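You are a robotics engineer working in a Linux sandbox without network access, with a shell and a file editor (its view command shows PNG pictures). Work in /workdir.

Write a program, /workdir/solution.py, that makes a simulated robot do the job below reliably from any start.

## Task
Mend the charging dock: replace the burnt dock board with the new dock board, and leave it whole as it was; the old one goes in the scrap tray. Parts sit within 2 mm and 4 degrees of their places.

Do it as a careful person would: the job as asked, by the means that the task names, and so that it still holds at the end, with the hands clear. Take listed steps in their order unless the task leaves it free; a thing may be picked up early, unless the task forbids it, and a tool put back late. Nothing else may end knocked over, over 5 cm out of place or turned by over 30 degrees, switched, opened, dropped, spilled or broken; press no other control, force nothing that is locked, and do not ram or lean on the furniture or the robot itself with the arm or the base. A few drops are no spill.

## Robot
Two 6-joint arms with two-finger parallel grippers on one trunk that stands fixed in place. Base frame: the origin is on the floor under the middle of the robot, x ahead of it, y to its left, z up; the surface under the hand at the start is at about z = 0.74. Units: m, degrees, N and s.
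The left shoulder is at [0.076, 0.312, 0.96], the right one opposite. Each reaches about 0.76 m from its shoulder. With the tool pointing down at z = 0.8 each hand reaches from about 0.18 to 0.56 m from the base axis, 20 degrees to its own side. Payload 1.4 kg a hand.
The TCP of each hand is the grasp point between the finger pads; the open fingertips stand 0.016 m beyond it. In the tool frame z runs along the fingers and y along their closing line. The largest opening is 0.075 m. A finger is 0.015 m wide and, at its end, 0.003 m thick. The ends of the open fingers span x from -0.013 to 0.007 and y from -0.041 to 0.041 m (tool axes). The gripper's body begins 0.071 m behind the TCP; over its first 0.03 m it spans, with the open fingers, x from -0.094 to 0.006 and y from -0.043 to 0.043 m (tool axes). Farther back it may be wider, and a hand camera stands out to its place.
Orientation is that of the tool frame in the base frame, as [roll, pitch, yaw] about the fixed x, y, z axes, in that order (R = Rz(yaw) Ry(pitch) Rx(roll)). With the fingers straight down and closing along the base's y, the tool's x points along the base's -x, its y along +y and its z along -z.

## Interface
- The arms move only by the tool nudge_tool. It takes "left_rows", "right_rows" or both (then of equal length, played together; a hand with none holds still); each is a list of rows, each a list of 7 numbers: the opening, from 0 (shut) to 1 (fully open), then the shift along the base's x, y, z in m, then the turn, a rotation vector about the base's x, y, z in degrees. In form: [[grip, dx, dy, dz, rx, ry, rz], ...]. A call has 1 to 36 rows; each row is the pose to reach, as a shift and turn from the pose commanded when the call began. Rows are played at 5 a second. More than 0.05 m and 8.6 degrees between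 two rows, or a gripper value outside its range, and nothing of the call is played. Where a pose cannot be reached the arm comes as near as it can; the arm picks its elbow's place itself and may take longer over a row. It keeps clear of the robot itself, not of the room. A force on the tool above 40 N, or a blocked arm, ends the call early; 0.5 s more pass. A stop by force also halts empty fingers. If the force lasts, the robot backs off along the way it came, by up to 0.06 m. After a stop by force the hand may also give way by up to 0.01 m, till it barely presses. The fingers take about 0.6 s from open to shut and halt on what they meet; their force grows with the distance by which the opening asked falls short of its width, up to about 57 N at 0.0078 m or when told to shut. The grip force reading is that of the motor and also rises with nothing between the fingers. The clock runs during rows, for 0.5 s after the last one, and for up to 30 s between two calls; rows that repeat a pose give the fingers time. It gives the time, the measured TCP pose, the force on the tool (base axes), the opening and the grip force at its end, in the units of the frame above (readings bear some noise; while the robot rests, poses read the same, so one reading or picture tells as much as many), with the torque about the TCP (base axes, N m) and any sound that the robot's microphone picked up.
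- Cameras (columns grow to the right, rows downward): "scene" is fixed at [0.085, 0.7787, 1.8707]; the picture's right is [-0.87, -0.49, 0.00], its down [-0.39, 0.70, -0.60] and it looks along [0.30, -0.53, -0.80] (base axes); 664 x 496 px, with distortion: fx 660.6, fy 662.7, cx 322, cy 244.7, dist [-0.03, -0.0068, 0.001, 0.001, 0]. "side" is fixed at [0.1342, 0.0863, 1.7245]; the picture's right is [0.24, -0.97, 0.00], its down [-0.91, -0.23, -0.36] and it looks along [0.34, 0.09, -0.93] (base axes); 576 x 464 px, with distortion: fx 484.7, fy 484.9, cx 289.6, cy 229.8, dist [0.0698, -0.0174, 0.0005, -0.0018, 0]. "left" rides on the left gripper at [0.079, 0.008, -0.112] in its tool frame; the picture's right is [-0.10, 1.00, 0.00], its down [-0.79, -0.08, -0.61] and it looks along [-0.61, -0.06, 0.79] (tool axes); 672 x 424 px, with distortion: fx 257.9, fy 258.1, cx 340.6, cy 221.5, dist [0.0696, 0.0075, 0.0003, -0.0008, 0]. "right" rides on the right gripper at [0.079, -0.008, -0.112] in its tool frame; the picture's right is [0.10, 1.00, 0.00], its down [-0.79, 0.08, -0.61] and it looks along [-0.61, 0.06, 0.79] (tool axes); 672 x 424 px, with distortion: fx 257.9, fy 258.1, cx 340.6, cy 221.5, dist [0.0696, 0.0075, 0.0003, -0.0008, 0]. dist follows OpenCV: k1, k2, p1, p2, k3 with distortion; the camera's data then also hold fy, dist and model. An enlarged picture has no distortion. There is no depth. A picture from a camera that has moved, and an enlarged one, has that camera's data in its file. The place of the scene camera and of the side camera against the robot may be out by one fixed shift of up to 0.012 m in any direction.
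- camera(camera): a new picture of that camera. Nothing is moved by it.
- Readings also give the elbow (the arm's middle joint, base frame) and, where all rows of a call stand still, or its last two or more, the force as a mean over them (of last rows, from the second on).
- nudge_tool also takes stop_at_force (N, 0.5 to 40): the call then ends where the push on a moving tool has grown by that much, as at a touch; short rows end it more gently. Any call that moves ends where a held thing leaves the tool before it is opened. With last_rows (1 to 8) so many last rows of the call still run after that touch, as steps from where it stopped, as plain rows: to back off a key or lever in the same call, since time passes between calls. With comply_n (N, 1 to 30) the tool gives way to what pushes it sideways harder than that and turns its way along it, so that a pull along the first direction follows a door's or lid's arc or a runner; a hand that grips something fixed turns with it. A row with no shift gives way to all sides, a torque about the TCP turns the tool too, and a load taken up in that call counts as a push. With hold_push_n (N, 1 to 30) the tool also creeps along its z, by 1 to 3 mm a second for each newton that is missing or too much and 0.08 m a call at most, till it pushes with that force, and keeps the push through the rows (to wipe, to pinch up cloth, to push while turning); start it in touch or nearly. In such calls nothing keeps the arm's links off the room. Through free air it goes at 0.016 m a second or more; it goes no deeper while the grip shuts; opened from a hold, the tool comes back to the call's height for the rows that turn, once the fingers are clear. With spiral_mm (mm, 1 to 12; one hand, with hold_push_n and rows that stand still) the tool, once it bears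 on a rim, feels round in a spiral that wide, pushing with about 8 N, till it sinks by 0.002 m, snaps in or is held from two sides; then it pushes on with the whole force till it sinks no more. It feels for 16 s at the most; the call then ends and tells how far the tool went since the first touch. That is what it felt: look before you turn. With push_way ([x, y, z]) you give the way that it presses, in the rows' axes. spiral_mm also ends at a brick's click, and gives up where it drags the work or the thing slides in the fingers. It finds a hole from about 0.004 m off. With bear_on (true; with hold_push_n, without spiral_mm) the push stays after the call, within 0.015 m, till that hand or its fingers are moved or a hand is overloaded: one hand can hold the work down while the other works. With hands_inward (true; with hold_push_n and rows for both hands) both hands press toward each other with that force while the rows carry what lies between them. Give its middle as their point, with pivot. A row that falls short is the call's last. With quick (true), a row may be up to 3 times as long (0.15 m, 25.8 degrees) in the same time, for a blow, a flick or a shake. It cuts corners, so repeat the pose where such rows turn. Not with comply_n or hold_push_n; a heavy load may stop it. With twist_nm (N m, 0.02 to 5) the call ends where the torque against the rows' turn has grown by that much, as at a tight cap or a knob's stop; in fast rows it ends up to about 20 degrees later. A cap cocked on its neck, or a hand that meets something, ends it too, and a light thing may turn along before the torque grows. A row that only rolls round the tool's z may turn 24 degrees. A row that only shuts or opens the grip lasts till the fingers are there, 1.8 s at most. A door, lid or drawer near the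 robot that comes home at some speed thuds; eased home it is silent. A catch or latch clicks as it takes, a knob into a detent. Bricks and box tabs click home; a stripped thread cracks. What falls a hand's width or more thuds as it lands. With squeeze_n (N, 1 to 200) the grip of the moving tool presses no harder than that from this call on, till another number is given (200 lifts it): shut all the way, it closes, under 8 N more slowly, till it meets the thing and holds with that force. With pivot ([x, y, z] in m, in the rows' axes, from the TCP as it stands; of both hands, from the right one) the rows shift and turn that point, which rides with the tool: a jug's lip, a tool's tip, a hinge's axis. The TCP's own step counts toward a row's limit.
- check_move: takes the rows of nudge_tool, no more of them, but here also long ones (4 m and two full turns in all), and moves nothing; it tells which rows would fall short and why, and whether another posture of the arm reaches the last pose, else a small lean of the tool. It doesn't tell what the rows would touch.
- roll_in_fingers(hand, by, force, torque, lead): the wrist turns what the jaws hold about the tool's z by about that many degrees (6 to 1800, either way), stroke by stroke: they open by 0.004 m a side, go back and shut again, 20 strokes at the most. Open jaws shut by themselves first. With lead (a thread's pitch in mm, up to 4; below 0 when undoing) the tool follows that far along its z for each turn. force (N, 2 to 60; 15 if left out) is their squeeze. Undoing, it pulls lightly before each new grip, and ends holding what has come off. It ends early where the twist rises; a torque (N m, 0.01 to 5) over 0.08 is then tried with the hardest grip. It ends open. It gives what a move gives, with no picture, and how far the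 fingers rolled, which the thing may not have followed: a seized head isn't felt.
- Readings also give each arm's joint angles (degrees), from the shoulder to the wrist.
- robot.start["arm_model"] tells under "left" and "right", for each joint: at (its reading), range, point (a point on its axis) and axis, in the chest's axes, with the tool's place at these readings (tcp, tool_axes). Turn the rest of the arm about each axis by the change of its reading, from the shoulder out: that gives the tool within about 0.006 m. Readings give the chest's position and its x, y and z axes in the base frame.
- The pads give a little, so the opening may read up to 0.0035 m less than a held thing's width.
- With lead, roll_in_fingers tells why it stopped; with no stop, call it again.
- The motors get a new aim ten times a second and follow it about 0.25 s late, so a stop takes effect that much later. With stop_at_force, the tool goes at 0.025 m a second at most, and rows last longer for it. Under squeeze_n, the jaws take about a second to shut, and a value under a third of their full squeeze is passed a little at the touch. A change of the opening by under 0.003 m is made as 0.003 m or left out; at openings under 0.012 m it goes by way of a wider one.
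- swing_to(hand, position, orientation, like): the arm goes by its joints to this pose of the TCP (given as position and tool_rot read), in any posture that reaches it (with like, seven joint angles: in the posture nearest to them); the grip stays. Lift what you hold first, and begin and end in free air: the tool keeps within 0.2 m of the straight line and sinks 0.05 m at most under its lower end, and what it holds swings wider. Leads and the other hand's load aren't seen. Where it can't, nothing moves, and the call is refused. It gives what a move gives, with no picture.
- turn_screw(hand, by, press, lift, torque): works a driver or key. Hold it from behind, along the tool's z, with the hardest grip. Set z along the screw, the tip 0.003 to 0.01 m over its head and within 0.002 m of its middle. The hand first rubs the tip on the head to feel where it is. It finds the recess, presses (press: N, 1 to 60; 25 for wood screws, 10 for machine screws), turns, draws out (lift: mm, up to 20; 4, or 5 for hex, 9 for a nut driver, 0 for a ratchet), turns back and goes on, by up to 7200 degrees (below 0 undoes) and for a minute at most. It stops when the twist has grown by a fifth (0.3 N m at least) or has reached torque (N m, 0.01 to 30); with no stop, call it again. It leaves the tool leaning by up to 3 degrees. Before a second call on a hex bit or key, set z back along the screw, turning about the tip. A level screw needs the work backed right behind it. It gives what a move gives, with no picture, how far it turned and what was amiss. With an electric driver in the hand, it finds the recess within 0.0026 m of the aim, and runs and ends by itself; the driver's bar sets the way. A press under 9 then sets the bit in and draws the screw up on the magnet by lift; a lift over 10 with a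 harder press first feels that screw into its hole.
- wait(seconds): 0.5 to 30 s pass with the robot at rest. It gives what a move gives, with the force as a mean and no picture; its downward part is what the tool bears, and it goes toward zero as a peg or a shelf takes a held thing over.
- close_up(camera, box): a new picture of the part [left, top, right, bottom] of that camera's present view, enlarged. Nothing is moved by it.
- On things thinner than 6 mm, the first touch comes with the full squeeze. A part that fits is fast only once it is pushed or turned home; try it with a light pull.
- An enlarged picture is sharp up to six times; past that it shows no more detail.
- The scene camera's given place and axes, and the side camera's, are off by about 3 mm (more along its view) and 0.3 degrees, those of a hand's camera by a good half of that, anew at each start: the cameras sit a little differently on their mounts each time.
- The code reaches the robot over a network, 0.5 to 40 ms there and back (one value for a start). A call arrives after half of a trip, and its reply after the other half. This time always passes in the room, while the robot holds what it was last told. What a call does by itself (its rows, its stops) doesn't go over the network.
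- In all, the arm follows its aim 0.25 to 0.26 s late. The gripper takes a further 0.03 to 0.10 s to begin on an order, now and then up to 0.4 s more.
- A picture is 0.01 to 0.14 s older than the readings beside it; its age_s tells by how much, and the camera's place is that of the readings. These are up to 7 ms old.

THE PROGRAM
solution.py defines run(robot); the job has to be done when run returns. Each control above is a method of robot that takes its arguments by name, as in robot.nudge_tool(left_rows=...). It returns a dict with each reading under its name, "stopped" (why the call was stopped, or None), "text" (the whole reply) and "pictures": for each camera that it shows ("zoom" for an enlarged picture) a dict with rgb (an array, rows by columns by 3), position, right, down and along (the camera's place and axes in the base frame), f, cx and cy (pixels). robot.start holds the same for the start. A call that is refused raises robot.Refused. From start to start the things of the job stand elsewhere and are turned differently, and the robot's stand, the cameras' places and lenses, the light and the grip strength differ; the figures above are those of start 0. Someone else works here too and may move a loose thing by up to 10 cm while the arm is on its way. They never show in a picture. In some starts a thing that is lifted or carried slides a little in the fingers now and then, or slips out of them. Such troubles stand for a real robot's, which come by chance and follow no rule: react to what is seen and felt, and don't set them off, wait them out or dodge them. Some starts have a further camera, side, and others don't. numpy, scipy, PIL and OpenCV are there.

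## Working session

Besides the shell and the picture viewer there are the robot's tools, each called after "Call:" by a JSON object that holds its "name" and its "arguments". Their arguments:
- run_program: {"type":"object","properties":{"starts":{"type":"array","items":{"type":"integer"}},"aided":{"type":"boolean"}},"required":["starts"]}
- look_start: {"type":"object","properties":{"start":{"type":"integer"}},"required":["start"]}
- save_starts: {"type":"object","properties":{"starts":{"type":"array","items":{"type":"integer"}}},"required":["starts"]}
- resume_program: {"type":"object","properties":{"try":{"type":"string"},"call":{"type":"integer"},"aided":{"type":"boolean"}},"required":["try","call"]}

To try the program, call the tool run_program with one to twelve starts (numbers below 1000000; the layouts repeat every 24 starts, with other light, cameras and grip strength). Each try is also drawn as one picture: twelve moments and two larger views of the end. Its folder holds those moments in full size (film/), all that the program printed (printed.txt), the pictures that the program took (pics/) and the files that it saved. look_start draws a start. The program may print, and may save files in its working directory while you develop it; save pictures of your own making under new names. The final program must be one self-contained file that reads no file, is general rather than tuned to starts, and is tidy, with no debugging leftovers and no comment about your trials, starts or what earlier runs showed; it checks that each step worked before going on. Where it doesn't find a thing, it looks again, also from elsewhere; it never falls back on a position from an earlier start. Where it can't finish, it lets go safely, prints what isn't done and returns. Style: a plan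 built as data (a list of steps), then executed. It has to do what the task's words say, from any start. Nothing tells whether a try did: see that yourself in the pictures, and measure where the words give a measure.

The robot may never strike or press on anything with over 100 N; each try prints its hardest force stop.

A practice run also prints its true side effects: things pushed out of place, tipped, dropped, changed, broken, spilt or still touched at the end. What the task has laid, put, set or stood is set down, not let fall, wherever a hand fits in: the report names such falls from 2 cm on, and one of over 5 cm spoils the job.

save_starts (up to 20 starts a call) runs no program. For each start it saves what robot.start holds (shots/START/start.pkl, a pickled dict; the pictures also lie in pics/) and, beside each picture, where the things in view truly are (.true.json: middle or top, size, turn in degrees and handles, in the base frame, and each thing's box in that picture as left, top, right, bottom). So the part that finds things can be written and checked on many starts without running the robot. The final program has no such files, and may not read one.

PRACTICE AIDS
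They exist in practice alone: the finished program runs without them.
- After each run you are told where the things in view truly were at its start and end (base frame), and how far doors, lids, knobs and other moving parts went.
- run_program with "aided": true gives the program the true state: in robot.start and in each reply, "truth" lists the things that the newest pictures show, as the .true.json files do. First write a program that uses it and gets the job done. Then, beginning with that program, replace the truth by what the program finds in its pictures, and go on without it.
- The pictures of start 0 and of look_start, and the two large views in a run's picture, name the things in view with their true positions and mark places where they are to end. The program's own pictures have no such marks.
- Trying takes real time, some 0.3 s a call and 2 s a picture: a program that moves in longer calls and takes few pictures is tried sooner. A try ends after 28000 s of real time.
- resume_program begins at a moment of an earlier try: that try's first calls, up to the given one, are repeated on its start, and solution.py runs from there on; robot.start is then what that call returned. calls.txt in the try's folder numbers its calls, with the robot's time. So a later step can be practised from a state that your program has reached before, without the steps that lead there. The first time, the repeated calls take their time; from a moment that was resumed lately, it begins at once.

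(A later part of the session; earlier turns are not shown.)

```bash
cd /workdir && cat src/p2_arm.py src/p5_plan.py
```

```text
# ---------------------------------------------------------------- arms

class Arm:
    """Kinematics of one arm, without its unused third joint."""
    STIFFNESS = np.array([80.0, 80.0, 80.0, 10.0, 10.0, 10.0])

    def __init__(self, start, hand):
        given = start['arm_model'][hand]
        chest = pose(np.array(start['chest axes'], float).T, start['chest position'])
        used = [0, 1, 3, 4, 5, 6]
        self.at = np.radians(given['at'])[used]
        self.limits = np.radians(given['range'])[used]
        self.axes = unit(np.array(given['axis'])[used] @ chest[:3, :3].T)
        self.points = apply(chest, np.array(given['point'])[used])
        self.home = chest @ pose(Rotation.from_matrix(np.transpose(given['tool_axes'])).as_matrix(), given['tcp'])
        self.shoulder = self.points[0]
        side, bend, roll = self.axes[[1, 4, 5]]
        out = np.cross(side, Z)
        along = np.linalg.lstsq(np.stack([bend, -roll], 1), self.points[5] - self.points[4], rcond=None)[0]
        self.points[5] += along[1] * roll
        self.wrist_in_tool = apply(inv(self.home), self.points[5:])
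        plane = [complex((p - self.shoulder) @ out, p[2]) for p in self.points[[1, 2, 3, 5]]]
        self.root, self.links = plane[0], np.diff(plane)
        self.heading = math.atan2(out[1], out[0])
        self.wrist_axes = np.stack([side, bend, np.cross(side, bend)], 1)

    def frames(self, q):
        """How each link has moved from the model's posture."""
        T, out = np.eye(4), []
        for i, (axis, point) in enumerate(zip(self.axes, self.points)):
            R = turn(axis, q[..., i] - self.at[i])
            T = T @ pose(R, point - R @ point)
            out.append(T)
        return out

    def forward(self, q):
        return self.frames(q)[-1] @ self.home

    def jacobian(self, q):
        """Shift and turn of the tool for each joint's turn, in the base's axes."""
        frames = np.stack(self.frames(q), -3)
        axes = (frames[..., :3, :3] @ self.axes[..., None])[..., 0]
        points = apply(frames, self.points[:, None])[..., 0, :]
        tcp = (frames[..., -1:, :, :] @ self.home)[..., :3, 3]
        return np.swapaxes(np.concatenate([np.cross(axes, tcp - points), axes], -1), -1, -2)

    def give(self, q, force):
        """How far the joints' aim has to lead them for the tool to press with this force."""
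        return np.asarray(force, float) @ self.jacobian(q)[..., :3, :] / self.STIFFNESS

    def room(self, q):
        return np.minimum(q - self.limits[:, 0], self.limits[:, 1] - q).min(-1) / DEG

    def solve(self, T):
        """Joint angles (elbow up) for poses of the tool, and how many degrees they keep from their limits."""
        w = apply(T, self.wrist_in_tool)[..., 0, :] - self.shoulder
        swing = np.arctan2(w[..., 1], w[..., 0]) - self.heading
        R = turn(Z, -swing) @ T[..., :3, :3] @ self.home[:3, :3].T
        x, y, z = np.moveaxis(R @ self.axes[5] @ self.wrist_axes, -1, 0)
        x0, _, z0 = self.axes[5] @ self.wrist_axes
        sign = math.copysign(1, z0)
        bend = sign * (np.arcsin(np.clip(x, -1, 1)) - math.asin(x0))
        pitch = np.arctan2(-y * sign, z * sign)
        rest = np.swapaxes(turn(self.axes[1], pitch) @ turn(self.axes[4], bend), -1, -2) @ R @ self.axes[4]
        roll = np.arctan2(rest @ np.cross(self.axes[5], self.axes[4]), rest @ self.axes[4])
        span = norm(w[..., :2]) + 1j * (w[..., 2] + self.shoulder[2]) - self.root - self.links[2] * np.exp(-1j * pitch)
        upper, fore = np.abs(self.links[:2])
        cosine = (np.abs(span) ** 2 - upper ** 2 - fore ** 2) / (2 * upper * fore)
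        fold = np.arccos(np.clip(cosine, -1, 1))
        rise = np.angle(span) + np.arctan2(fore * np.sin(fold), upper + fore * np.cos(fold))
        first, second = np.angle(self.links[0]) - rise, np.angle(self.links[1]) - rise + fold
        q = self.at + np.stack([swing * self.axes[0, 2], first, second - first, pitch - second, bend, roll], -1)
        middle = self.limits.mean(1)
        q = middle + wrap(q - middle)
        return q, np.minimum(self.room(q), fold / DEG - 12)

    def balls(self, q):
        """Centres and radii of balls that hold the arm from its foot to its wrist."""
        frames = self.frames(q)
        foot, shoulder, elbow, knuckle, wrist = self.points[[0, 1, 2, 3, 5]]
        line = unit(knuckle - elbow)
        crook = elbow + 0.045 * np.cross(line, self.axes[1]) + 0.012 * line
        motor = wrist + 0.05 * np.sign(self.axes[4] @ (knuckle - elbow)) * self.axes[4]
        share = np.linspace(0, 1, 7)[:, None]
        groups = [(0, foot[None], 0.055), (1, shoulder + share * (elbow - shoulder), 0.047),
                  (2, crook + share * (knuckle - crook), 0.047), (3, np.array([(knuckle + wrist) / 2, motor, wrist]), 0.043)]
        return (np.concatenate([apply(frames[i], P) for i, P, _ in groups], -2),
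                np.concatenate([np.full(len(P), radius) for _, P, radius in groups]))


def read_pose(readings, hand):
    return pose(Rotation.from_euler('xyz', readings[hand + '_tool_rot'], degrees=True).as_matrix(), readings[hand + '_position'])



# ---------------------------------------------------------------- choosing grips, places and routes

RISE = 38 * MM
TIPS = cuboid((-4.5, 7), (0,), (16,)) * MM
BEAM = np.array([(-0.08, -0.45, TABLE), (0.165, 0.45, 0.86)])
BENCH = ((0.2, 0.8), (-0.45, 0.55))
Grip = namedtuple('Grip', 'hand pose width opening squeeze tilt cost')
Pull = namedtuple('Pull', 'grip helper path cost')

# Where a thing is held (mm): y of the pads, height of the tips, closing direction (degrees), width, opening; and a cost.
TOWER = [(-4, 9, 90, 16, 32, 0), (-4, 9, 0, 10, 26, 0)]
BACK_REST = [(9.4, 36, 90, 55.6, 75, 0), (9.4, 41, 0, 10.2, 28, 2)]
TILTS = (-12, 0, 8, 16, 24, 32, 39, 45)
HOLDS = {'new board': (TOWER, TILTS, 35), 'burnt board': (TOWER, TILTS, 35), 'cover': (BACK_REST, TILTS, 200),
         'weight': ([(0, 1.8, 0, 42, 60, 0)], TILTS[:4], 200)}


@lru_cache(None)
def grips(name):
    """All the ways to hold a thing. The whole dock is held by its cover."""
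    if name == 'base':
        return [grip._replace(pose=shift(z=SEATS['cover']) @ grip.pose) for grip in grips('cover')]
    holds, tilts, squeeze = HOLDS[name]
    found = []
    for hand, (y, height, way, width, opening, cost), flip, tilt in itertools.product(HANDS, holds, (0, 180), tilts):
        R = turn(Z, (way + flip) * DEG) @ DOWN @ turn(Y, -tilt * DEG)
        p = (np.array([0, y, 0]) - R @ (1, 0, 10)) * MM
        p[2] = height * MM - (TIPS @ R[2]).min()
        found.append(Grip(hand, pose(R, p), width * MM, opening * MM, squeeze, tilt, cost + 0.04 * abs(tilt)))
    return found


@lru_cache(None)
def pulls():
    """Ways, in the dock's frame, for one hand to hold the cover while the other bears on the plug.

    The helper's shut fingers lean in from the front and wedge between the plug's top and the cover's back rest.
    """
    approach = np.array([(0, -60, 24), (0, -25, 13), (0, -9, 8), (0, -1, 5), (0, 0, 0)]) * MM
    found = []
    for grip in grips('base'):
        if grip.cost > 0.5 or grip.pose[1, 0] > -0.5:
            continue
        helper = HANDS[grip.hand == 'left']
        holder = cKDTree(apply(grip.pose, hand_cloud(grip.hand, 55)))
        for lean, cant, yaw, flip in itertools.product((36, 42, 48), (-18, -9, 0, 9, 18), (-10, 0, 10), (0, 180)):
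            R = turn(Z, yaw * DEG) @ turn(Y, cant * DEG) @ turn(X, lean * DEG) @ turn(Z, flip * DEG) @ DOWN
            end = cuboid((-4.5, 7), (-3, 3), (16,)) @ R.T
            edge = end[np.argsort(end @ R[:, 1] * R[2, 1])[:2]].mean(0)
            path = pose(R, np.array([-edge[0], 3.5 - end[:, 1].max(), 31.7 + 0.06 * abs(cant) + 0.07 * abs(yaw) - edge[2]]) * MM + approach)
            gap = holder.query(apply(path[2:], hand_cloud(helper, 0)))[0].min()
            if gap > 6 * MM:
                cost = grip.cost + 0.25 * max(0, 14 - gap / MM) + 0.04 * (lean - 36) + 0.03 * abs(cant) + 0.07 * abs(yaw)
                found.append(Pull(grip, helper, path, cost))
    return found


def cheapest(estimates, exact, most=150):
    """The option of least exact cost, as (cost, index, detail); an estimate never exceeds the exact cost."""
    best = (np.inf, None, None)
    for i in np.argsort(estimates)[:most]:
        if estimates[i] >= best[0]:
            break
        costs = exact(i)
        if costs.min() < best[0]:
            best = (costs.min(), i, costs.argmin())
    return best


def cramped(room):
    """The cost of coming within so many degrees of a joint's limit."""
    return np.where(room > 4, 0.1 * np.maximum(20 - room, 0), np.inf)


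def crowded(gap):
    return np.where(gap > 6 * MM, 0.2 * np.maximum(30 - gap / MM, 0), np.inf)


def remoteness(poses, T):
    return 7 * norm(poses[:, :3, 3] - T[:3, 3]) + 0.6 * np.abs(wrap(heading(poses) - heading(T)))


def refined(arm, keys, step, most_turn=5 * DEG):
    """Joint angles through these key ones, in small steps."""
    T = arm.forward(keys)
    moves = between(T[:-1], T[1:])
    need = np.max([norm(moves[:, :3]) / step, norm(moves[:, 3:]) / most_turn, np.abs(np.diff(keys, axis=0)).max(1) / most_turn], 0)
    marks = np.r_[0, np.cumsum(need + 1e-6)]
    at = np.linspace(0, marks[-1], math.ceil(marks[-1]) + 1)
    return np.stack([np.interp(at, marks, joint) for joint in keys.T], 1)


class Planner:
    CELL = 0.005

    def __init__(self, world):
        self.world = world
        self.cells = np.stack(np.meshgrid(*(np.arange(low, high, self.CELL) for low, high in BENCH), [TABLE], indexing='ij'), -1)[:, :, 0]
        self.foreign = np.zeros(self.cells.shape[:2], bool)

    def room(self, hand, T):
        arm = self.world.arms[hand]
        q, room = arm.solve(T)
        return np.minimum(room, arm.room(q - self.world.value[hand]))

    def weakness(self, hand, T, force):
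        """The cost of the aim passing a joint's limit when the tool is to press upward with this force."""
        arm = self.world.arms[hand]
        q = self.posture(hand, T) - self.world.value[hand]
        return 0.3 * max(3 - arm.room(q + arm.give(q, Z * force)), 0)

    def posture(self, hand, T):
        """True joint angles for a pose, kept within the limits."""
        arm = self.world.arms[hand]
        low, high = arm.limits.T + self.world.value[hand]
        return np.clip(arm.solve(T)[0], low + 2 * DEG, high - 2 * DEG)

    def body(self, hand, q=None, opening=None):
        """Points and radii of a hand and its arm: as it stands with its load, or empty with these joints and opening."""
        world, load = self.world, []
        q = world.joints[hand] + world.value[hand] if q is None else q
        if opening is None:
            opening = world.opening[hand]
            load = [apply(inv(world.at(hand)) @ world.at(name), model(name).cloud) for name in world.within(hand)]
        cloud = np.vstack([hand_cloud(hand, 5 * round(opening / MM / 5))] + load)
        centres, radii = world.arms[hand].balls(q)
        P = np.concatenate([apply(world.arms[hand].forward(q), cloud), centres[..., 5:, :]], -2)
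        return P, np.r_[np.zeros(len(cloud)), radii[5:]]

    def gaps(self, body, skip=(), other=None, floor=20 * MM):
        """For each posture of a body, its least distance from the things, the room and another body."""
        P, radii = body
        gap = np.minimum(P[..., 2] - TABLE + floor, norm(np.maximum(np.maximum(BEAM[0] - P, P - BEAM[1]), 0)))
        for name in self.world.things():
            if name not in skip:
                gap = np.minimum(gap, model(name).distance(apply(inv(self.world.at(name)), P), 0.04 + 0.04 * (name == 'leaflet')))
        if other:
            Q, sizes = other
            gap = np.minimum(gap, cKDTree(Q[sizes == 0]).query(P, distance_upper_bound=0.08)[0])
            for centre, size in zip(Q[sizes > 0], sizes[sizes > 0]):
                gap = np.minimum(gap, norm(P - centre) - size + 10 * MM)
        return (gap - radii).min(-1)

    def route(self, hand, goal):
        """True joint angles along a free way to a pose: up, across and down, and low if a thing is carried."""
        world, arm = self.world, self.world.arms[hand]
        start, end = world.joints[hand] + world.value[hand], self.posture(hand, goal)
        A, M, B = arm.forward(np.array([start, (start + end) / 2, end]))
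        across, load = unit(np.cross(Z, B[:3, 3] - A[:3, 3])), world.within(hand)
        options = []
        for level, side in itertools.product((0, 0.07, 0.09, 0.11, 0.13, 0.16, 0.2, 0.25), np.arange(-4, 5) * 0.045):
            a, b = (shift(z=max(TABLE + level - T[2, 3], 0)) @ T for T in (A, B))
            vias = np.array([a, pose(M[:3, :3], (a[:3, 3] + b[:3, 3]) / 2 + side * across), b])
            length = norm(np.diff([T[:3, 3] for T in (A, *vias, B)], axis=0)).sum()
            options.append((length + 3 * level * bool(load), vias))
        other, best = self.body(HANDS[hand == 'left']), (np.inf, None, None)
        for cost, vias in sorted(options, key=lambda option: option[0]):
            if cost < best[0]:
                path = refined(arm, np.vstack([start, self.posture(hand, vias), end]), 0.02)
                gap = self.gaps(self.body(hand, path), load, other, 5 * MM)
                way = np.r_[0, np.cumsum(norm(np.diff(arm.forward(path)[:, :3, 3], axis=0)))]
                need = np.minimum(25 * MM, np.minimum(gap[0] + 0.3 * way, gap[-1] + 0.3 * (way[-1] - way)))
                lack = max((need - gap).max() - 2 * MM, 0)
                best = min(best, (cost + 80 * lack, lack, path), key=lambda option: option[0])
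        if best[1] > 14 * MM:
            raise Mishap(f'the {hand} hand has no free way')
        return best[2][1:]

    def reach_costs(self, ways, poses):
        """What it costs the arms to hold a thing at each pose in each way, and a little above."""
        costs = np.zeros((len(poses), len(ways)))
        for i, grip in enumerate(ways):
            T = poses @ grip.pose
            costs[:, i] = cramped(np.minimum(self.room(grip.hand, T), self.room(grip.hand, shift(z=RISE) @ T)))
        return costs

    def with_crowding(self, costs, ways, place, skip):
        """Add to the ways' costs what it costs to get the hand in among the other things."""
        costs = costs.copy()
        for i in np.flatnonzero(np.isfinite(costs)):
            hand = ways[i].hand
            costs[i] += crowded(self.gaps(self.body(hand, self.posture(hand, place @ ways[i].pose), ways[i].opening), skip))
        return costs

    def free_spots(self, name, area=((0.26, 0.6), (-0.25, 0.5)), yaws=np.arange(12) * math.pi / 6):
        """Poses on the table where the thing has room, and what each costs for being near other things."""
        def cell(P):
            index = ((P[..., :2] - self.cells[0, 0, :2]) / self.CELL).round().astype(int)
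            return tuple(np.moveaxis(np.clip(index, 0, np.array(self.foreign.shape) - 1), -1, 0))

        world, taken = self.world, self.foreign.astype(np.uint8)
        for other in set(world.things()) - set(world.within(name)):
            outline = np.stack(cell(apply(world.at(other), model(other).corners))[::-1], 1)
            cv2.fillConvexPoly(taken, cv2.convexHull(outline.astype(np.int32)), 1)
        distance = cv2.distanceTransform(1 - taken, cv2.DIST_L2, 5) * self.CELL
        x, y, yaw = (a.ravel() for a in np.meshgrid(*(np.arange(low, high, 0.02) for low, high in area), yaws))
        poses = flat(x, y, yaw)
        gap = distance[cell(apply(poses, sparse(model(name).cloud * (1, 1, 0), 0.015)))].min(1)
        return poses[gap > 0.02], 70 * np.maximum(0.08 - gap[gap > 0.02], 0)

    def leg(self, name, goals, prices, seat=None):
        """How to move a thing towards the best goal: a grip, and that goal's index or else a place on the way."""
        world = self.world
        here, ways, own = world.at(name), list(grips(name)), world.within(name)
        skip_here, skip_there = (own + world.within('base') * (parent == 'base') for parent in (world.parent[name], seat))
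        if world.parent[name] in HANDS:
            hand = world.parent[name]
            nearest = min((g for g in ways if g.hand == hand), key=lambda g: norm(between(g.pose, inv(world.value[name]))))
            ways.append(nearest._replace(pose=inv(world.value[name])))
            first = np.r_[np.full(len(ways) - 1, np.inf), 0]
        else:
            first = self.with_crowding(self.reach_costs(ways, here[None])[0], ways, here, skip_here)
        if not np.isfinite(first).any():
            raise Mishap(f'no hand can get at the {name}')
        own_cost, tilt = np.array([(grip.cost, grip.tilt) for grip in ways]).T
        strain = 0.012 * tilt ** 2
        first += own_cost + strain * (world.parent[name] == 'base')
        last = self.reach_costs(ways, goals) + prices[:, None] + strain * (seat == 'base')
        direct, goal, way = cheapest((first + last).min(1), lambda i: self.with_crowding(first + last[i], ways, goals[i], skip_there))
        relay = 5.0
        if direct < first.min() + last.min() + relay:
            return ways[way], goal, goals[goal]
        last = own_cost + np.min([self.with_crowding(last[i], ways, goals[i], skip_there) for i in np.argsort(last.min(1))[:12]], 0)
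        spots, fees = self.free_spots(name)
        target = goals[np.argmin(prices), :3, 3]
        fees = 0.5 * fees + 3 * (norm(spots[:, :3, 3] - here[:3, 3]) + 2 * norm(spots[:, :3, 3] - target))
        between_costs, far = self.reach_costs(ways, spots), 40.0

        def by_way_of(i):
            costs = self.with_crowding(between_costs[i] + np.where(np.isfinite(np.minimum(first, last)), 0, np.inf), ways, spots[i], own)
            return first + costs + fees[i] + min((costs + last).min(), far)

        estimates = (first + between_costs).min(1) + fees + np.minimum((between_costs + last).min(1), far)
        total, spot, first_way = cheapest(estimates, by_way_of, 80)
        if direct <= total + relay and goal is not None:
            return ways[way], goal, goals[goal]
        if spot is None:
            raise Mishap(f'there is no place to take the {name} to')
        return ways[first_way], None, spots[spot]

    def pull_estimates(self, docks):
        """What each way to pull the cover costs the arms at each pose of the dock."""
        ways, held = pulls(), {}
        costs = np.zeros((len(docks), len(ways)))
        for i, way in enumerate(ways):
            key = way.grip.hand, way.grip.tilt
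            if key not in held:
                held[key] = self.reach_costs([way.grip], docks)[:, 0]
            costs[:, i] = way.cost + held[key] + cramped(self.room(way.helper, docks[:, None] @ way.path[::2]).min(1) - 3)
        return costs

    def best_pull(self, dock, estimates, most=12):
        """The cost and the way of the best pull at a pose of the dock."""
        def exact(i):
            way, skip = pulls()[i], self.world.within('base')
            holder = self.body(way.grip.hand, self.posture(way.grip.hand, dock @ way.grip.pose), way.grip.opening)
            helper = self.body(way.helper, self.posture(way.helper, dock @ way.path[::2]), 0.0)
            arms = self.gaps((helper[0][:, helper[1] > 0], helper[1][helper[1] > 0]), skip, holder).min()
            links = self.gaps((holder[0][holder[1] > 0], holder[1][holder[1] > 0]), skip, (helper[0][-1], helper[1]))
            weak = self.weakness(way.grip.hand, dock @ way.grip.pose, 26) + self.weakness(way.helper, dock @ way.path[-1], -26)
            return estimates[i] + weak + crowded(np.array([self.gaps(holder, skip), self.gaps(helper, skip).min(), arms, links])).sum(keepdims=True)

        cost, i, _ = cheapest(estimates, exact, most)
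        return cost, None if i is None else pulls()[i]

    def work_places(self):
        """Poses of the dock where the cover can be pulled and each part seated, with their costs; the present one first."""
        here = self.world.at('base')
        docks, prices = self.free_spots('base', ((0.36, 0.49), (-0.1, 0.24)), np.radians(np.arange(-130, -49, 10)))
        docks = np.concatenate([here[None], docks])
        prices = np.r_[0, 0.5 * prices] + remoteness(docks, here)
        for part in ('new board', 'weight', 'cover'):
            strain = [grip.cost + 0.012 * grip.tilt ** 2 for grip in grips(part)]
            prices += (self.reach_costs(grips(part), docks @ shift(z=SEATS[part])) + strain).min(1)
        estimates = self.pull_estimates(docks)
        order = np.r_[0, 1 + np.argsort((prices + estimates.min(1))[1:])]
        keep, costs = [], []
        for i in order[:150]:
            if len(keep) < 25 or min(costs) > prices[i] + estimates[i].min():
                keep.append(i)
                costs.append(prices[i] + self.best_pull(docks[i], estimates[i], 6)[0])
        return docks[keep], np.array(costs)
```

```bash
cd /workdir && cat src/p3_vision.py src/p4_world.py
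```

```text
# ---------------------------------------------------------------- finding things in pictures

TINT = np.array([[1 / 3, -1, -0.5], [1 / 3, 0, 1], [1 / 3, 1, -0.5]], np.float32)
Fit = namedtuple('Fit', 'pose info pull quality share colour')


class Picture:
    """A picture with its lens, its colours against the table's, and a mask of what is to be ignored."""

    def __init__(self, data, table=None):
        self.log = cv2.GaussianBlur(np.log(data['rgb'].astype(np.float32) + 15), (0, 0), 0.7)
        self.size = np.array(self.log.shape[1::-1])
        self.f = np.array([data['f'], data.get('fy', data['f'])], float)
        self.centre = np.array([data['cx'], data['cy']], float)
        self.lens = np.array(data.get('dist', np.zeros(5)), float)
        self.mask = np.zeros(self.log.shape[:2], np.uint8)
        self.mask[[0, -1]] = self.mask[:, [0, -1]] = 1
        tint = self.log @ TINT
        some = tint[::3, ::3].reshape(-1, 3)
        self.table = np.array((4.65, 0.64, 0.03) if table is None else table)
        for width in ((9, 0.3, 0.18), (0.6, 0.15, 0.08)):
            near = some[(np.abs(some - self.table) < width).all(1)]
            if len(near) > 0.06 * len(some):
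                self.table = np.median(near, 0)
        self.tint = tint - self.table.astype(np.float32)
        self.maps = {}

    def project(self, P):
        x = P[..., :2] / np.maximum(P[..., 2:], 0.005)
        if self.lens.any():
            k1, k2, p1, p2, k3 = self.lens
            x = np.clip(x, -4, 4)
            a, b = x[..., 0], x[..., 1]
            r = np.minimum(a * a + b * b, 3.0)
            gain = 1 + r * (k1 + r * (k2 + r * k3))
            x = np.stack([a * gain + 2 * p1 * a * b + p2 * (r + 2 * a * a), b * gain + p1 * (r + 2 * b * b) + 2 * p2 * a * b], -1)
        return x * self.f + self.centre

    def pixels(self, uv):
        u, v = np.moveaxis(np.clip(uv + 0.5, 0, self.size - 1).astype(int), -1, 0)
        return v, u

    def ignore(self, corners):
        """Mask a convex body, given in the camera's frame."""
        corners = corners[corners[:, 2] > 0.005]
        if len(corners) > 2:
            outline = cv2.convexHull(np.clip(self.project(corners), -9000, 9000).round().astype(np.int32))
            cv2.fillConvexPoly(self.mask, outline, 1)

    def likeness(self, materials):
        """For each pixel, from 0 to 1, how well it fits one of the materials."""
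        if materials not in self.maps:
            looks = [np.array(list(MATERIALS.values())[i], np.float32) for i in materials]
            off = np.min([np.square((self.tint - mean) / width) @ np.ones(3, np.float32) for mean, width in looks], 0)
            self.maps[materials] = 1 / (1 + np.square(off / 5))
        return self.maps[materials]

    def colour_score(self, spots, T):
        """From 0 to 1, how well the colours fit a thing at each of these poses in the camera's frame."""
        P, materials, areas, halo, ground = spots
        bare = self.likeness(ground)
        v, u = self.pixels(self.project(apply(T, P)))
        value = 0.4 * (1 - bare[v, u])
        for material in np.unique(materials):
            own = materials == material
            value[..., own] += 0.6 * self.likeness((material,))[v[..., own], u[..., own]]
        inside = np.where(self.mask[v, u], 0.45, value) @ areas / max(areas.sum(), 1e-9)
        v, u = self.pixels(self.project(apply(T, halo)))
        return inside * (np.where(self.mask[v, u], 0.65, bare[v, u]).sum(-1) + 4.5) / (len(halo) + 5)

    def track(self, edges, T):
        """For the edge points in clear view: pixel, normal, weight, and how they move along the normal with the pose."""
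        Q = apply(T, edges[0])
        uv = self.project(Q)
        keep = (Q[:, 2] > 0.02) & (self.mask[self.pixels(uv)] == 0)
        P, along, weight, Q, uv = (a[keep] for a in (*edges, Q, uv))
        slope = np.stack([self.project(Q + 1e-5 * T[:3, i]) - uv for i in range(3)], 2) / 1e-5
        normal = unit((slope @ along[..., None])[..., 0])[:, ::-1] * (1, -1)
        rate = (normal[:, None] @ slope)[:, 0]
        return uv, normal, weight, np.hstack([rate, np.cross(P, rate)])

    def steps(self, uv, normal, reach):
        """Offsets along the points' normals, and the size and strength (0 to 1) of the steps in colour there."""
        s = np.arange(-int(reach) - 2, int(reach) + 2.1, 0.5)
        along = normal[:, ::-1] * (1, -1)
        grid = uv[:, None, None] + s[:, None, None] * normal[:, None, None] + np.array([[-1.7], [0], [1.7]]) * along[:, None, None]
        profile = cv2.remap(self.log, grid.reshape(len(uv), -1, 2).astype(np.float32), None, cv2.INTER_LINEAR,
                            borderMode=cv2.BORDER_REPLICATE).reshape(len(uv), len(s), 3, 3).sum(2)
        step = norm(profile[:, 3:] - profile[:, :-3]) / 4.5
        s = s[2:-3] + 0.25
        before, peak, after = step[:, :-2], step[:, 1:-1], step[:, 2:]
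        clear = self.mask[self.pixels(uv[:, None] + s[:, None] * normal[:, None])] == 0
        strength = np.where((peak >= before) & (peak > after) & clear, peak ** 2 / (peak ** 2 + 0.05 ** 2), 0)
        return s + np.clip(0.25 * (before - after) / np.minimum(before - 2 * peak + after, -1e-6), -0.25, 0.25), peak, strength

    def scan(self, edges, guess, cov):
        """Poses near the guess, the best one first, at which many edges lie on steps in colour."""
        uv, normal, weight, J = self.track(edges, guess)
        if len(uv) < 8:
            return guess[None]
        random, root = np.random.default_rng(0), np.linalg.cholesky(cov)
        J, weight = J @ root, weight / weight.sum()
        strength = self.steps(uv, normal, np.clip(3 * norm(J).max(), 3, 70))[2]
        z, places = 1.2 * random.normal(size=(1000, 6)), np.arange(strength.shape[1])
        for width in np.maximum(np.geomspace(max(0.3 * norm(J).mean(), 1.0), 0.2 * self.f[0] / guess[2, 3] * MM, 5), 0.8):
            near = np.max([np.roll(strength, k, 1) * math.exp(-(k / width) ** 2 / 8) for k in range(-int(4 * width), int(4 * width) + 1)], 0)
            at = np.clip(2 * z @ J.T + len(places) / 2, 0, len(places) - 1).astype(int)
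            best = z[np.argsort(0.003 * (z ** 2).sum(1) - near[np.arange(len(J)), at] @ weight)[:25]]
            scatter = np.linalg.cholesky(np.linalg.inv(3 * np.eye(6) + 3 * J.T @ (weight[:, None] * J) / width ** 2))
            z = np.vstack([best, np.repeat(best, 20, 0) + random.normal(size=(500, 6)) @ scatter.T])
        return guess @ twist(best @ root.T)

    def match(self, edges, T, guess, info, sigmas):
        """Draw the pose T to the picture's edges, within ever fewer mm, while a prior holds it near the guess."""
        scale = self.f[0] / max(T[2, 3], 0.03) * MM
        for sigma in sigmas:
            uv, normal, weight, J = self.track(edges, T)
            if len(uv) < 8:
                return Fit(T, np.zeros((6, 6)), np.zeros(6), 0.0, 0.0, 0.0)
            width = max(sigma * scale, 0.8)
            offset, size, strength = self.steps(uv, normal, np.clip(2.5 * width, 3, 40))
            best = np.arange(len(uv)), (strength * (0.7 + np.minimum(size, 0.3)) * np.exp(-0.5 * (offset / width) ** 2)).argmax(1)
            offset, strength, away, x = offset[best], strength[best], between(guess, T), np.zeros(6)
            for _ in range(3):
                agree = weight * strength / (1 + ((offset - J @ x) / (0.7 * width)) ** 2) ** 2
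                trust = agree / (12 * ((0.1 * scale) ** 2 + 0.25 ** 2))
                H = J.T @ (trust[:, None] * J)
                x = np.linalg.solve(H + info, J.T @ (trust * offset) - info @ away)
            T = T @ twist(x)
        return Fit(T, H, info @ (away + x), agree.sum() / (weight.sum() + 3), weight.sum() / edges[2].sum(), 0.0)


class Figure:
    """A thing with the parts that sit in it, and other things that may hide it: (shape, pose in its frame) each."""

    def __init__(self, members, screens=()):
        self.members, self.screens = members, list(screens)
        self.corners = np.vstack([apply(T, shape.corners) for shape, T in members])

    def showing(self, P, eye, own=None, margin=-0.15 * MM):
        keep = np.ones(len(P), bool)
        for i, (shape, T) in enumerate(self.members + self.screens):
            back = inv(T)
            Q, at = apply(back, P), apply(back, eye[None])[0]
            middle, line = (shape.low + shape.high) / 2, unit(at - Q)
            near = keep & (norm(np.cross(middle - Q, line)) < norm(shape.high - middle) + 0.01)
            if shape is not own and near.any():
                keep[near] = ~shape.hides(Q[near], at, margin=margin + (i >= len(self.members)) * MM)
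        return keep

    def edges(self, eye):
        found = []
        for shape, T in self.members:
            P, along, weight = shape.edges_from(apply(inv(T), eye[None])[0])
            keep = self.showing(apply(T, P), eye, shape)
            found.append((apply(T, P)[keep], along[keep] @ T[:3, :3].T, weight[keep]))
        return [np.concatenate(a) for a in zip(*found)]

    def spots(self, eye, most=200):
        found, halo = [], []
        for shape, T in self.members:
            P, materials, areas = shape.spots_from(apply(inv(T), eye[None])[0])
            keep = self.showing(apply(T, P), eye, shape)
            found.append((apply(T, P)[keep], materials[keep], areas[keep]))
            rim = apply(T, shape.halo)
            halo.append(rim[self.showing(2 * rim - eye, eye, margin=0.4 * shape.grain * MM)])
        found, halo = [np.concatenate(a) for a in zip(*found)], np.vstack(halo)
        return [a[thin(len(a), most)] for a in found] + [halo[thin(len(halo), most)], self.members[0][0].ground]


def eye_of(T):
    return inv(T)[:3, 3]


def colour_fit(picture, spots, guess, cov, count=300):
    """Poses near the guess whose colours fit well, the best one first, and its score."""
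    random, root = np.random.default_rng(0), np.linalg.cholesky(cov)
    mean, scatter = np.zeros(6), 1.3 * np.eye(6)
    for _ in range(6):
        z = mean + random.normal(size=(count, 6)) @ scatter.T
        z[0] = mean
        poses = guess @ twist(z @ root.T)
        scores = picture.colour_score(spots, poses)
        best = np.argsort(0.003 * (z ** 2).sum(1) - scores)[:count // 12]
        mean = z[best].mean(0)
        scatter = np.linalg.cholesky(0.8 * np.cov(z[best].T) + 0.2 * scatter @ scatter.T)
    return poses[best], scores[best[0]]


def locate(picture, figure, guess, cov):
    """The pose in the camera's frame that fits the picture best, given a guess and its covariance."""
    cov = cov + spread(0.3, 0.3)
    info, root = np.linalg.inv(cov), np.linalg.cholesky(cov)
    doubt = norm(norm(apply(guess @ twist(root.T), figure.corners) - apply(guess, figure.corners)).mean(1))
    centres = [guess]
    if doubt > 4 * MM:
        centres += list(colour_fit(picture, figure.spots(eye_of(guess)), guess, cov)[0][:12:4])
    spots = figure.spots(eye_of(centres[-1]))
    few = [a[thin(len(a), 220)] for a in figure.edges(eye_of(centres[-1]))]
    tries = [picture.match(few, T, guess, info, (2, 1.4, 1, 0.7, 0.5, 0.35)) for T in centres]

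    def merit(fit):
        away = between(guess, fit.pose)
        return fit.quality + 0.3 * picture.colour_score(spots, fit.pose) - 0.002 * away @ info @ away

    for reach in (doubt, 4 * MM, 2 * MM):
        centre = guess if reach is doubt else max(tries, key=merit).pose
        starts = picture.scan(few, centre, cov * min(reach / doubt, 1.5) ** 2)[::12]
        tries = [max(tries, key=merit)] + [picture.match(few, T, guess, info, (0.7, 0.5, 0.35)) for T in starts]
    T = max(tries, key=merit).pose
    edges, whole = figure.edges(eye_of(T)), Figure(figure.members).edges(eye_of(T))
    fit = picture.match(edges, T, guess, info / 4, (0.7, 0.5, 0.35, 0.3, 0.3))
    return fit._replace(colour=float(picture.colour_score(spots, fit.pose)), share=fit.share * edges[2].sum() / whole[2].sum())


def sweep(picture, camera, figure, area, yaws, most=3):
    """The likeliest places, as (score, pose), of a thing that stands somewhere in this area of the table."""
    size = np.ptp(figure.corners, axis=0)
    step = max(size[:2].min() / 5, 0.008)
    x, y = (a.ravel() for a in np.meshgrid(*(np.arange(low, high, step) for low, high in area)))
    view = inv(camera)
    at = picture.pixels(picture.project(apply(view, np.c_[x, y, np.full(len(x), TABLE + size[2] / 3)])))
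    busy = (picture.likeness(figure.members[0][0].ground) < 0.5) & (picture.mask == 0)
    keep = cv2.dilate(busy.astype(np.uint8), np.ones((5, 5), np.uint8))[at] > 0
    poses = flat(x[keep], y[keep], np.array(yaws)[:, None])
    scores = np.zeros(poses.shape[:2])
    for i, yaw in enumerate(yaws):
        scores[i] = picture.colour_score(figure.spots(eye_of(view @ flat(x.mean(), y.mean(), yaw)), 50), view @ poses[i])
    poses, scores, found = poses.reshape(-1, 4, 4), scores.ravel(), []
    while len(found) < most and scores.max(initial=0) > 0.25:
        best = poses[scores.argmax()]
        scores[norm(poses[:, :3, 3] - best[:3, 3]) < 0.6 * size[0]] = 0
        cov = spread((0.6 * step / MM, 0.6 * step / MM, 0.1), (0.1, 0.1, 12))
        near, score = colour_fit(picture, figure.spots(eye_of(view @ best)), view @ best, cov, 150)
        found.append((score, camera @ near[0]))
    return sorted(found, key=lambda item: -item[0])


# ---------------------------------------------------------------- what is believed about the world

LYING = spread((0, 0, 0.3), (0.25, 0.25, 0))


def given_pose(picture):
    axes = np.transpose([picture['right'], picture['down'], picture['along']])
    return pose(Rotation.from_matrix(axes).as_matrix(), picture['position'])


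class World:
    """A Kalman filter over the arms' joint errors and the poses of cameras and things.

    Each camera and thing hangs on a parent: a hand, the dock's base, or None for the room.
    """
    JOINT_ERROR = np.radians([1.0, 1.0, 1.5, 3.0, 3.0, 3.0])
    JOINT_DRIFT = np.radians([0.3, 0.3, 0.4, 1.0, 0.8, 0.8])
    JOINT_JITTER = np.radians([0.06, 0.05, 0.06, 0.12, 0.1, 0.1])

    def __init__(self, start):
        self.arms = {hand: Arm(start, hand) for hand in HANDS}
        self.cameras = [name for name in ('side', 'scene') + HANDS if name in start['pictures']]
        names = list(HANDS) + [name + ' camera' for name in self.cameras] + list(DRAWINGS)
        self.block = {name: slice(6 * i, 6 * i + 6) for i, name in enumerate(names)}
        self.P = np.zeros((6 * len(names),) * 2)
        self.value, self.parent, self.joints, self.opening = {}, {}, {}, {}
        self.read(start)
        for hand in HANDS:
            self.put(hand, None, np.zeros(6), np.diag(self.JOINT_ERROR ** 2))
        for name in self.cameras:
            T = given_pose(start['pictures'][name])
            if name in HANDS:
                self.put(name + ' camera', name, inv(read_pose(start, name)) @ T, spread(1.8, 0.25))
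            else:
                self.put(name + ' camera', None, T, spread(7, 0.35))

    def read(self, readings):
        for hand, arm in self.arms.items():
            joints = arm.solve(read_pose(readings, hand))[0]
            way = np.abs(joints - self.joints.get(hand, joints)).sum() / DEG
            self.loosen(hand, np.diag(self.JOINT_DRIFT ** 2 * min(way / 100, 1) + self.JOINT_JITTER ** 2 * min(way / 2, 1)))
            self.joints[hand], self.opening[hand] = joints, max(readings[hand + '_grip_width'], 0.0)

    def put(self, name, parent, value, cov):
        own = self.block[name]
        self.P[own] = self.P[:, own] = 0
        self.parent[name], self.value[name], self.P[own, own] = parent, value, cov

    def loosen(self, name, cov):
        self.P[self.block[name], self.block[name]] += cov

    def chain(self, name):
        return [name] + self.chain(self.parent[name]) if name else []

    def knows(self, name):
        return name is None or name in self.value and self.knows(self.parent[name])

    def things(self):
        return [name for name in DRAWINGS if self.knows(name)]

    def within(self, name):
        """The things that go along with this thing or hand, itself first if it is one."""
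        found = [other for other in DRAWINGS if other in self.value and self.parent[other] == name]
        return [name] * (name in DRAWINGS) + [inner for other in found for inner in self.within(other)]

    def at(self, name, varied=None, change=None):
        if name is None:
            return np.eye(4)
        x = change if name == varied else np.zeros(6)
        if name in HANDS:
            return self.arms[name].forward(self.joints[name] + self.value[name] + x)
        return self.at(self.parent[name], varied, change) @ self.value[name] @ twist(x)

    def relative(self, a, b):
        """The pose of b in a's frame, and how it changes with the filter's state."""
        T, J = inv(self.at(a)) @ self.at(b), np.zeros((6, len(self.P)))
        for name in set(self.chain(a)) ^ set(self.chain(b)):
            varied = inv(self.at(a, name, 1e-6 * np.eye(6))) @ self.at(b, name, 1e-6 * np.eye(6))
            J[:, self.block[name]] = between(T, varied).T / 1e-6
        return T, J

    def expect(self, a, b):
        T, J = self.relative(a, b)
        return T, J @ self.P @ J.T

    def measure(self, a, b, T, info, pull=np.zeros(6), floor=np.zeros((6, 6))):
        """Take in that b is at T in a's frame: `info` and `pull` give the measure's weight and slope, `floor` its least error."""
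        soften = np.linalg.inv(np.eye(6) + info @ floor)
        info, pull, total = soften @ info, soften @ pull, np.zeros(len(self.P))
        for attempt in range(4):
            now, J = self.relative(a, b)
            S = J @ self.P @ J.T
            solver = np.linalg.inv(np.eye(6) + info @ S)
            force = solver @ (pull - info @ (between(T, now) - J @ total))
            surprise = force @ S @ force
            if attempt == 0 and surprise > 25:
                self.loosen(b, np.diag((S @ force) ** 2) + spread(0.5, 0.5))
                continue
            change, total = self.P @ J.T @ force - total, self.P @ J.T @ force
            for name, value in self.value.items():
                x = change[self.block[name]]
                self.value[name] = value + x if name in HANDS else value @ twist(x)
        self.P -= self.P @ J.T @ solver @ info @ J @ self.P
        self.P = (self.P + self.P.T) / 2

    def hang(self, name, parent, cov):
        """Let the thing go along with another parent from now on."""
        T, J = self.relative(parent, name)
        change = np.eye(len(self.P))
        change[self.block[name]] = J
        self.P = change @ self.P @ change.T
        self.parent[name], self.value[name] = parent, T
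        self.loosen(name, cov)

    def lay(self, name, height=TABLE):
        """Take in that the thing lies flat at this height."""
        T = self.at(name)
        self.measure(None, name, flat(T[0, 3], T[1, 3], heading(T), height), np.linalg.pinv(LYING))

    def members(self, name):
        return [(model(part), np.eye(4) if part == name else self.value[part]) for part in self.within(name)]

    def figure(self, name, masked=()):
        back, own = inv(self.at(name)), self.within(name) + list(masked)
        return Figure(self.members(name), [(model(other), back @ self.at(other)) for other in self.things() if other not in own])

    def mask_robot(self, picture, camera):
        view = inv(self.at(camera + ' camera'))
        for hand, arm in self.arms.items():
            tool, pieces = view @ self.at(hand), hand_pieces(hand, self.opening[hand])
            for piece in pieces[:7] if hand == camera else pieces:
                picture.ignore(apply(tool, grown(piece, 1.2 * MM if hand == camera else 10 * MM)))
            if hand != camera:
                centres, radii = arm.balls(self.joints[hand] + self.value[hand])
                for centre, radius in zip(apply(view, centres), radii):
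                    picture.ignore(grown(centre[None], radius + 12 * MM))
```

```bash
cd /workdir && cat src/p6_rig.py
```

```text
# ---------------------------------------------------------------- moving and looking

ROUGH = ('leaflet', 'stamp', 'rest', 'tray')
PARK = {hand: pose(turn(Z, -25 * DEG * side) @ DOWN, (0.25, 0.33 * side, 0.97)) for hand, side in zip(HANDS, (1, -1))}
LOOKOUTS = [{hand: pose(turn(Z, yaw * DEG * side) @ turn(Y, -lean * DEG) @ DOWN, (x, y * side, 0.95))
             for hand, side in zip(HANDS, (1, -1))}
            for x, y, yaw, lean in ((0.4, 0.2, -20, 5), (0.42, 0.33, 10, 10), (0.36, 0.14, -50, 0))]


class Rig:
    """The robot as it moves and looks, keeping the world's model up to date."""
    PLAY = np.radians([0.14, 0.33, 0.24, 0.21, 0.22, 0.17])

    def __init__(self, robot):
        self.robot, self.world = robot, World(robot.start)
        self.planner = Planner(self.world)
        self.lenses = {name: Picture(robot.start['pictures'][name]) for name in self.world.cameras}
        self.tables = {name: picture.table for name, picture in self.lenses.items()}
        self.readings, self.heard, self.doubted = robot.start, '', set()
        self.grip = {hand: min(self.world.opening[hand] / OPEN, 1.0) for hand in HANDS}
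        self.load = dict.fromkeys(HANDS, 0.0)
        self.lead, self.slack = ({hand: np.zeros(6) for hand in HANDS} for _ in range(2))

    def note(self, reply):
        if 'left_position' in reply:
            self.readings = reply
            self.world.read(reply)
        self.heard += ' '.join(line for line in reply.get('text', '').splitlines() if 'heard' in line)
        return reply

    def drive(self, paths, push=None, step=0.02):
        """Move hands through true joint angles. The aim leads the soft joints by their friction, load and push (N, down).

        Without a push, the hand is taken to be in free air, and what it falls short by is learnt.
        """
        world, aims, sides = self.world, {}, {}
        before = dict(world.joints)
        for hand, path in paths.items():
            arm, path = world.arms[hand], np.vstack([before[hand], path - world.value[hand]])
            side = [self.slack[hand]]
            for change in np.diff(path, axis=0):
                side.append(np.clip(side[-1] + change / (0.12 * DEG), -1, 1))
            force = Z * (self.load[hand] - (push or {}).get(hand, 0))
            keys = np.clip(path + arm.give(path, force) + self.PLAY * side, arm.limits[:, 0] + DEG, arm.limits[:, 1] - DEG)
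            keys[0] = before[hand] + self.lead[hand]
            aims[hand], sides[hand] = refined(arm, keys, step, min(5, 300 * step) * DEG), side[-1]
        count = max(map(len, aims.values()))
        for first in range(0, count - 1, 24):
            rows = {}
            for hand, aim in aims.items():
                T = world.arms[hand].forward(aim[np.minimum(np.arange(first, min(first + 25, count)), len(aim) - 1)])
                turns = rotvec(T[1:, :3, :3] @ T[0, :3, :3].T) / DEG
                rows[hand + '_rows'] = np.c_[np.full(len(turns), self.grip[hand]), T[1:, :3, 3] - T[0, :3, 3], turns].tolist()
            reply = self.note(self.robot.nudge_tool(**rows))
            if reply['stopped']:
                break
        trouble = reply['stopped'] and f"a move was stopped ({reply['stopped']})"
        for hand, aim in aims.items():
            arm, q = world.arms[hand], world.joints[hand]
            self.lead[hand], self.slack[hand] = aim[-1] - q, sides[hand]
            spare = self.lead[hand] - arm.give(q, Z * self.load[hand])
            if reply['stopped']:
                self.lead[hand] -= spare
            elif push is None and norm(self.force(hand)) > 9:
                trouble = f'the {hand} hand has met something'
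            elif push is None:
                moved = np.abs(q - before[hand]) > 0.2 * DEG
                self.slack[hand] = np.where(moved, sides[hand], np.clip(spare / self.PLAY, -1, 1))
                error = spare - self.PLAY * self.slack[hand]
                self.lead[hand] -= np.clip(np.abs(error).max() / (1.5 * DEG), 0.5, 1) * error
                self.dbg = error
        if trouble:
            raise Mishap(trouble)

    def force(self, hand):
        """The force on a hand, apart from its load."""
        return self.readings[hand + '_wrist_force'] + Z * self.load[hand]

    def line(self, hand, goal, count=3):
        here = self.world.at(hand)
        return self.planner.posture(hand, here @ twist(np.arange(1, count + 1)[:, None] / count * between(here, goal)))

    def settle(self, hand, goal, tolerance=1.2 * MM, tries=3, step=0.008):
        """Go straight to a near pose, and correct till the hand is there."""
        for _ in range(tries):
            self.drive({hand: self.line(hand, goal)}, step=step)
            error = between(self.world.at(hand), goal)
            if norm(error[:3]) < tolerance and norm(error[3:]) < tolerance / 0.08:
                break

    def bear(self, pushes, goals=None):
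        """Let hands push down (N; up if below 0) from the height they have; at these poses, or where they are."""
        paths = {}
        for hand in pushes:
            T = np.array(goals[hand] if goals else self.world.at(hand))
            T[2, 3] = self.world.at(hand)[2, 3]
            paths[hand] = self.planner.posture(hand, T[None])
        self.drive(paths, pushes, step=0.006)

    def travel(self, hand, goal):
        self.drive({hand: self.planner.route(hand, goal)}, step=0.02 if self.world.within(hand) else 0.03)

    def fingers(self, hand, opening, squeeze=200):
        self.grip[hand] = opening / OPEN
        self.note(self.robot.nudge_tool(**{hand + '_rows': [[self.grip[hand], 0, 0, 0, 0, 0, 0]] * 3}, squeeze_n=squeeze))

    def park(self, hand, goal=None):
        goal = PARK[hand] if goal is None else goal
        if norm(between(self.world.at(hand), goal)) > 0.12 or norm(between(self.world.at(hand), goal)[:3]) > 0.03:
            self.travel(hand, goal)

    def picture(self, camera, points=None):
        """A new picture with the robot masked; enlarged, if points (in the camera's frame) are to fill it."""
        if points is None:
            reply = self.robot.camera(camera=camera)
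        else:
            lens = self.lenses[camera]
            uv = np.clip(lens.project(points), 0, lens.size)
            half = lens.size * np.clip(0.55 * (np.ptp(uv, axis=0) / lens.size).max(), 0.08, 0.5)
            middle = np.clip((uv.min(0) + uv.max(0)) / 2, half, lens.size - half)
            reply = self.robot.close_up(camera=camera, box=np.r_[middle - half, middle + half].tolist())
        picture = Picture(self.note(reply)['pictures'][camera if points is None else 'zoom'], self.tables[camera])
        self.world.mask_robot(picture, camera)
        return picture

    def enlarge(self, camera, *names):
        points = []
        for name in names:
            T, cov = self.world.expect(camera + ' camera', name)
            steps = 2.5 * np.linalg.cholesky(cov + spread(1, 1)).T
            points.append(apply(T @ twist(np.vstack([steps, -steps])), Figure(self.world.members(name)).corners).reshape(-1, 3))
        return self.picture(camera, np.vstack(points))

    def accept(self, camera, name, fit):
        """Take a fit into the world's model, if it is good enough."""
        world = self.world
        if name in ROUGH:
            good, floor = fit.colour > 0.55, spread(1.5, 1.5)
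            if fit.quality < 0.5:
                fit = fit._replace(info=np.linalg.inv(spread((4, 4, 8), (6, 6, 4))), pull=np.zeros(6))
        else:
            good, floor = fit.quality > 0.42, spread(0.2, 0.25) if fit.share > 0.3 else spread(0.5, 0.7)
        if good:
            world.measure(camera + ' camera', name, fit.pose, fit.info, fit.pull, floor)
            self.doubted.discard(name)
            if name == 'base' and world.parent[name] is None:
                world.lay(name)
        return good

    def look(self, camera, *names):
        """Measure things that are about where they are believed to be; return those that should show and do not."""
        world, whole, unseen = self.world, self.enlarge(camera, *names), []
        for name in names:
            held = [other for hand in HANDS for other in world.within(hand) if hand not in world.chain(name)]
            picture, figure = self.hide_things(whole, camera, held, 0.8 * MM), world.figure(name, held)
            guess, cov = world.expect(camera + ' camera', name)
            fit = locate(picture, figure, guess, cov)
            hidden = bool(held) and fit.share < 0.3
            if fit.quality < 0.57 and not hidden:
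                slip = spread((6, 6, 1), (1.5, 1.5, 6)) if world.parent[name] is None else spread(3.5, 5)
                wider = locate(picture, figure, guess, cov + slip)
                if wider.quality > fit.quality + 0.07 and wider.share > 0.7 * fit.share:
                    world.loosen(name, slip)
                    fit = wider
            if not self.accept(camera, name, fit) and not hidden:
                unseen.append(name)
        return unseen

    def watch(self, camera, *names):
        unseen = self.look(camera, *names)
        if unseen:
            self.doubted.update(unseen)
            raise Mishap(f'the {unseen[0]} is not seen where it should be')

    def calibrate(self, hand):
        """Find how the hand's camera sits from where it sees the fingertips."""
        T, cov = self.world.expect(hand + ' camera', hand)
        edges, info = fingertip_shape(self.world.opening[hand]), np.linalg.inv(cov)
        picture = self.picture(hand, apply(T, grown(edges[0], 0.01)))
        picture.mask[1:-1, 1:-1] = 0
        starts = T @ shift(*(2 * MM * np.vstack([np.zeros(3), np.eye(3), -np.eye(3)])).T)
        fit = max((picture.match(edges, start, T, info, (3, 2, 1.4, 1, 0.7, 0.5, 0.3, 0.3)) for start in starts), key=lambda f: f.quality)
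        if fit.quality > 0.55:
            self.world.measure(hand + ' camera', hand, fit.pose, fit.info, fit.pull, spread(0.3, 0.3))

    def hide_things(self, picture, camera, names, margin=4 * MM):
        picture = copy.copy(picture)
        picture.mask, view = picture.mask.copy(), inv(self.world.at(camera + ' camera'))
        for name in names:
            for solid in model(name).solids:
                picture.ignore(apply(view @ self.world.at(name), grown(solid.corners, 20 * MM if name == 'leaflet' else margin)))
        return picture

    def is_gone(self, name, pictures):
        """Whether the pictures show that a thing is not at its believed place."""
        scores = []
        for camera, picture in pictures.items():
            T, cov = self.world.expect(camera + ' camera', name)
            whole, spots = Figure(self.world.members(name)).spots(eye_of(T), 2000), self.world.figure(name).spots(eye_of(T), 2000)
            if (picture.mask[picture.pixels(picture.project(apply(T, spots[0])))] == 0).sum() > 0.6 * len(whole[0]):
                near, score = colour_fit(picture, self.world.figure(name).spots(eye_of(T)), T, cov + spread(1, 1), 120)
                scores.append(score)
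        return max(scores, default=1) < 0.55

    def identify(self, camera, name, guesses, cov):
        """Try guesses at a thing's pose on an enlarged picture, and keep the best one if it fits."""
        world, before = self.world, copy.deepcopy(self.world)
        world.put(name, None, guesses[0], cov)
        picture, fits = self.enlarge(camera, name), []
        for T in guesses:
            world.put(name, None, T, cov)
            fit = locate(picture, world.figure(name), *world.expect(camera + ' camera', name))
            kept = 0.03 * math.cos(heading(T) - heading(before.at(name))) if before.knows(name) else 0
            fits.append((fit.quality + 0.5 * fit.colour + kept, fit, T))
        _, fit, T = max(fits, key=lambda item: item[0])
        world.put(name, None, T, cov)
        if fit.colour > 0.4 and fit.share > 0.15 and self.accept(camera, name, fit):
            return True
        world.P, world.value, world.parent = before.P, before.value, before.parent
        return False

    def find(self, name, pictures):
        """Search the wide pictures for a thing, and make sure of it in an enlarged one."""
        world, figure = self.world, Figure(self.world.members(name))
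        area, yaws = BENCH, np.arange(16) * math.pi / 8
        if name == 'leaflet':
            area, yaws = ((0.65, 1.0), BENCH[1]), np.radians(np.arange(-120, -59, 10))
        grounds = ('rest', 'tray') if 'board' in name else ()
        others = set(world.things()) - set(world.within(name)) - set(grounds) - self.doubted
        found = [(score - 0.1 * (camera in HANDS), camera, T) for camera, picture in pictures.items()
                 for score, T in sweep(self.hide_things(picture, camera, others), world.at(camera + ' camera'), figure, area, yaws)]
        loose = spread((10, 10, 4), (7, 7, 10)) if grounds else LYING + spread((10, 10, 0), (0, 0, 10))
        turns = flat(0, 0, np.radians([0] if name in ROUGH else np.arange(0, 360, 45 if grounds else 180)), 0)
        return any(score > 0.42 and self.identify(camera, name, T @ turns, loose)
                   for score, camera, T in sorted(found, key=lambda item: -item[0])[:4])

    def survey(self, needed=()):
        """Check where the loose things lie, and search for those that are missing; from elsewhere, too, if they are needed."""
        world = self.world
        pictures = {camera: self.picture(camera) for camera in world.cameras if camera not in HANDS}
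        loose = [name for name in DRAWINGS if world.parent.get(name) is None]
        missing = [name for name in loose if name in self.doubted or not world.knows(name) or self.is_gone(name, pictures)]
        self.doubted.update(missing)
        missing = [name for name in missing if not self.find(name, pictures)]
        for lookout in [None, PARK] + LOOKOUTS:
            if not set(missing) & set(needed):
                break
            for hand in HANDS:
                if lookout and not world.within(hand):
                    self.park(hand, lookout[hand])
            pictures = {camera: self.picture(camera) for camera in (world.cameras if lookout else HANDS)} | ({} if lookout else pictures)
            missing = [name for name in missing if not self.find(name, pictures)]
        self.doubted -= set(missing) - set(needed)
        self.mark_foreign(pictures, [name for name in missing if world.knows(name)])
        return missing

    def mark_foreign(self, pictures, missing):
        """Note the parts of the table that are taken by something unknown, or where a missing thing may be hidden."""
        cells = self.planner.cells
        seen = bare = near = np.zeros_like(self.planner.foreign)
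        for camera in set(pictures) - set(HANDS):
            picture = self.hide_things(pictures[camera], camera, set(self.world.things()) - set(missing))
            at = picture.pixels(picture.project(apply(inv(self.world.at(camera + ' camera')), cells)))
            seen, bare = seen | (picture.mask[at] == 0), bare | (picture.likeness((MATERIAL['table'],))[at] > 0.2)
        for name in missing:
            near = near | (norm(cells - self.world.at(name)[:3, 3]) < 0.15)
        taken = ((seen | near) & ~bare).astype(np.uint8)
        self.planner.foreign = cv2.morphologyEx(taken, cv2.MORPH_OPEN, np.ones((4, 4), np.uint8)) > 0
```

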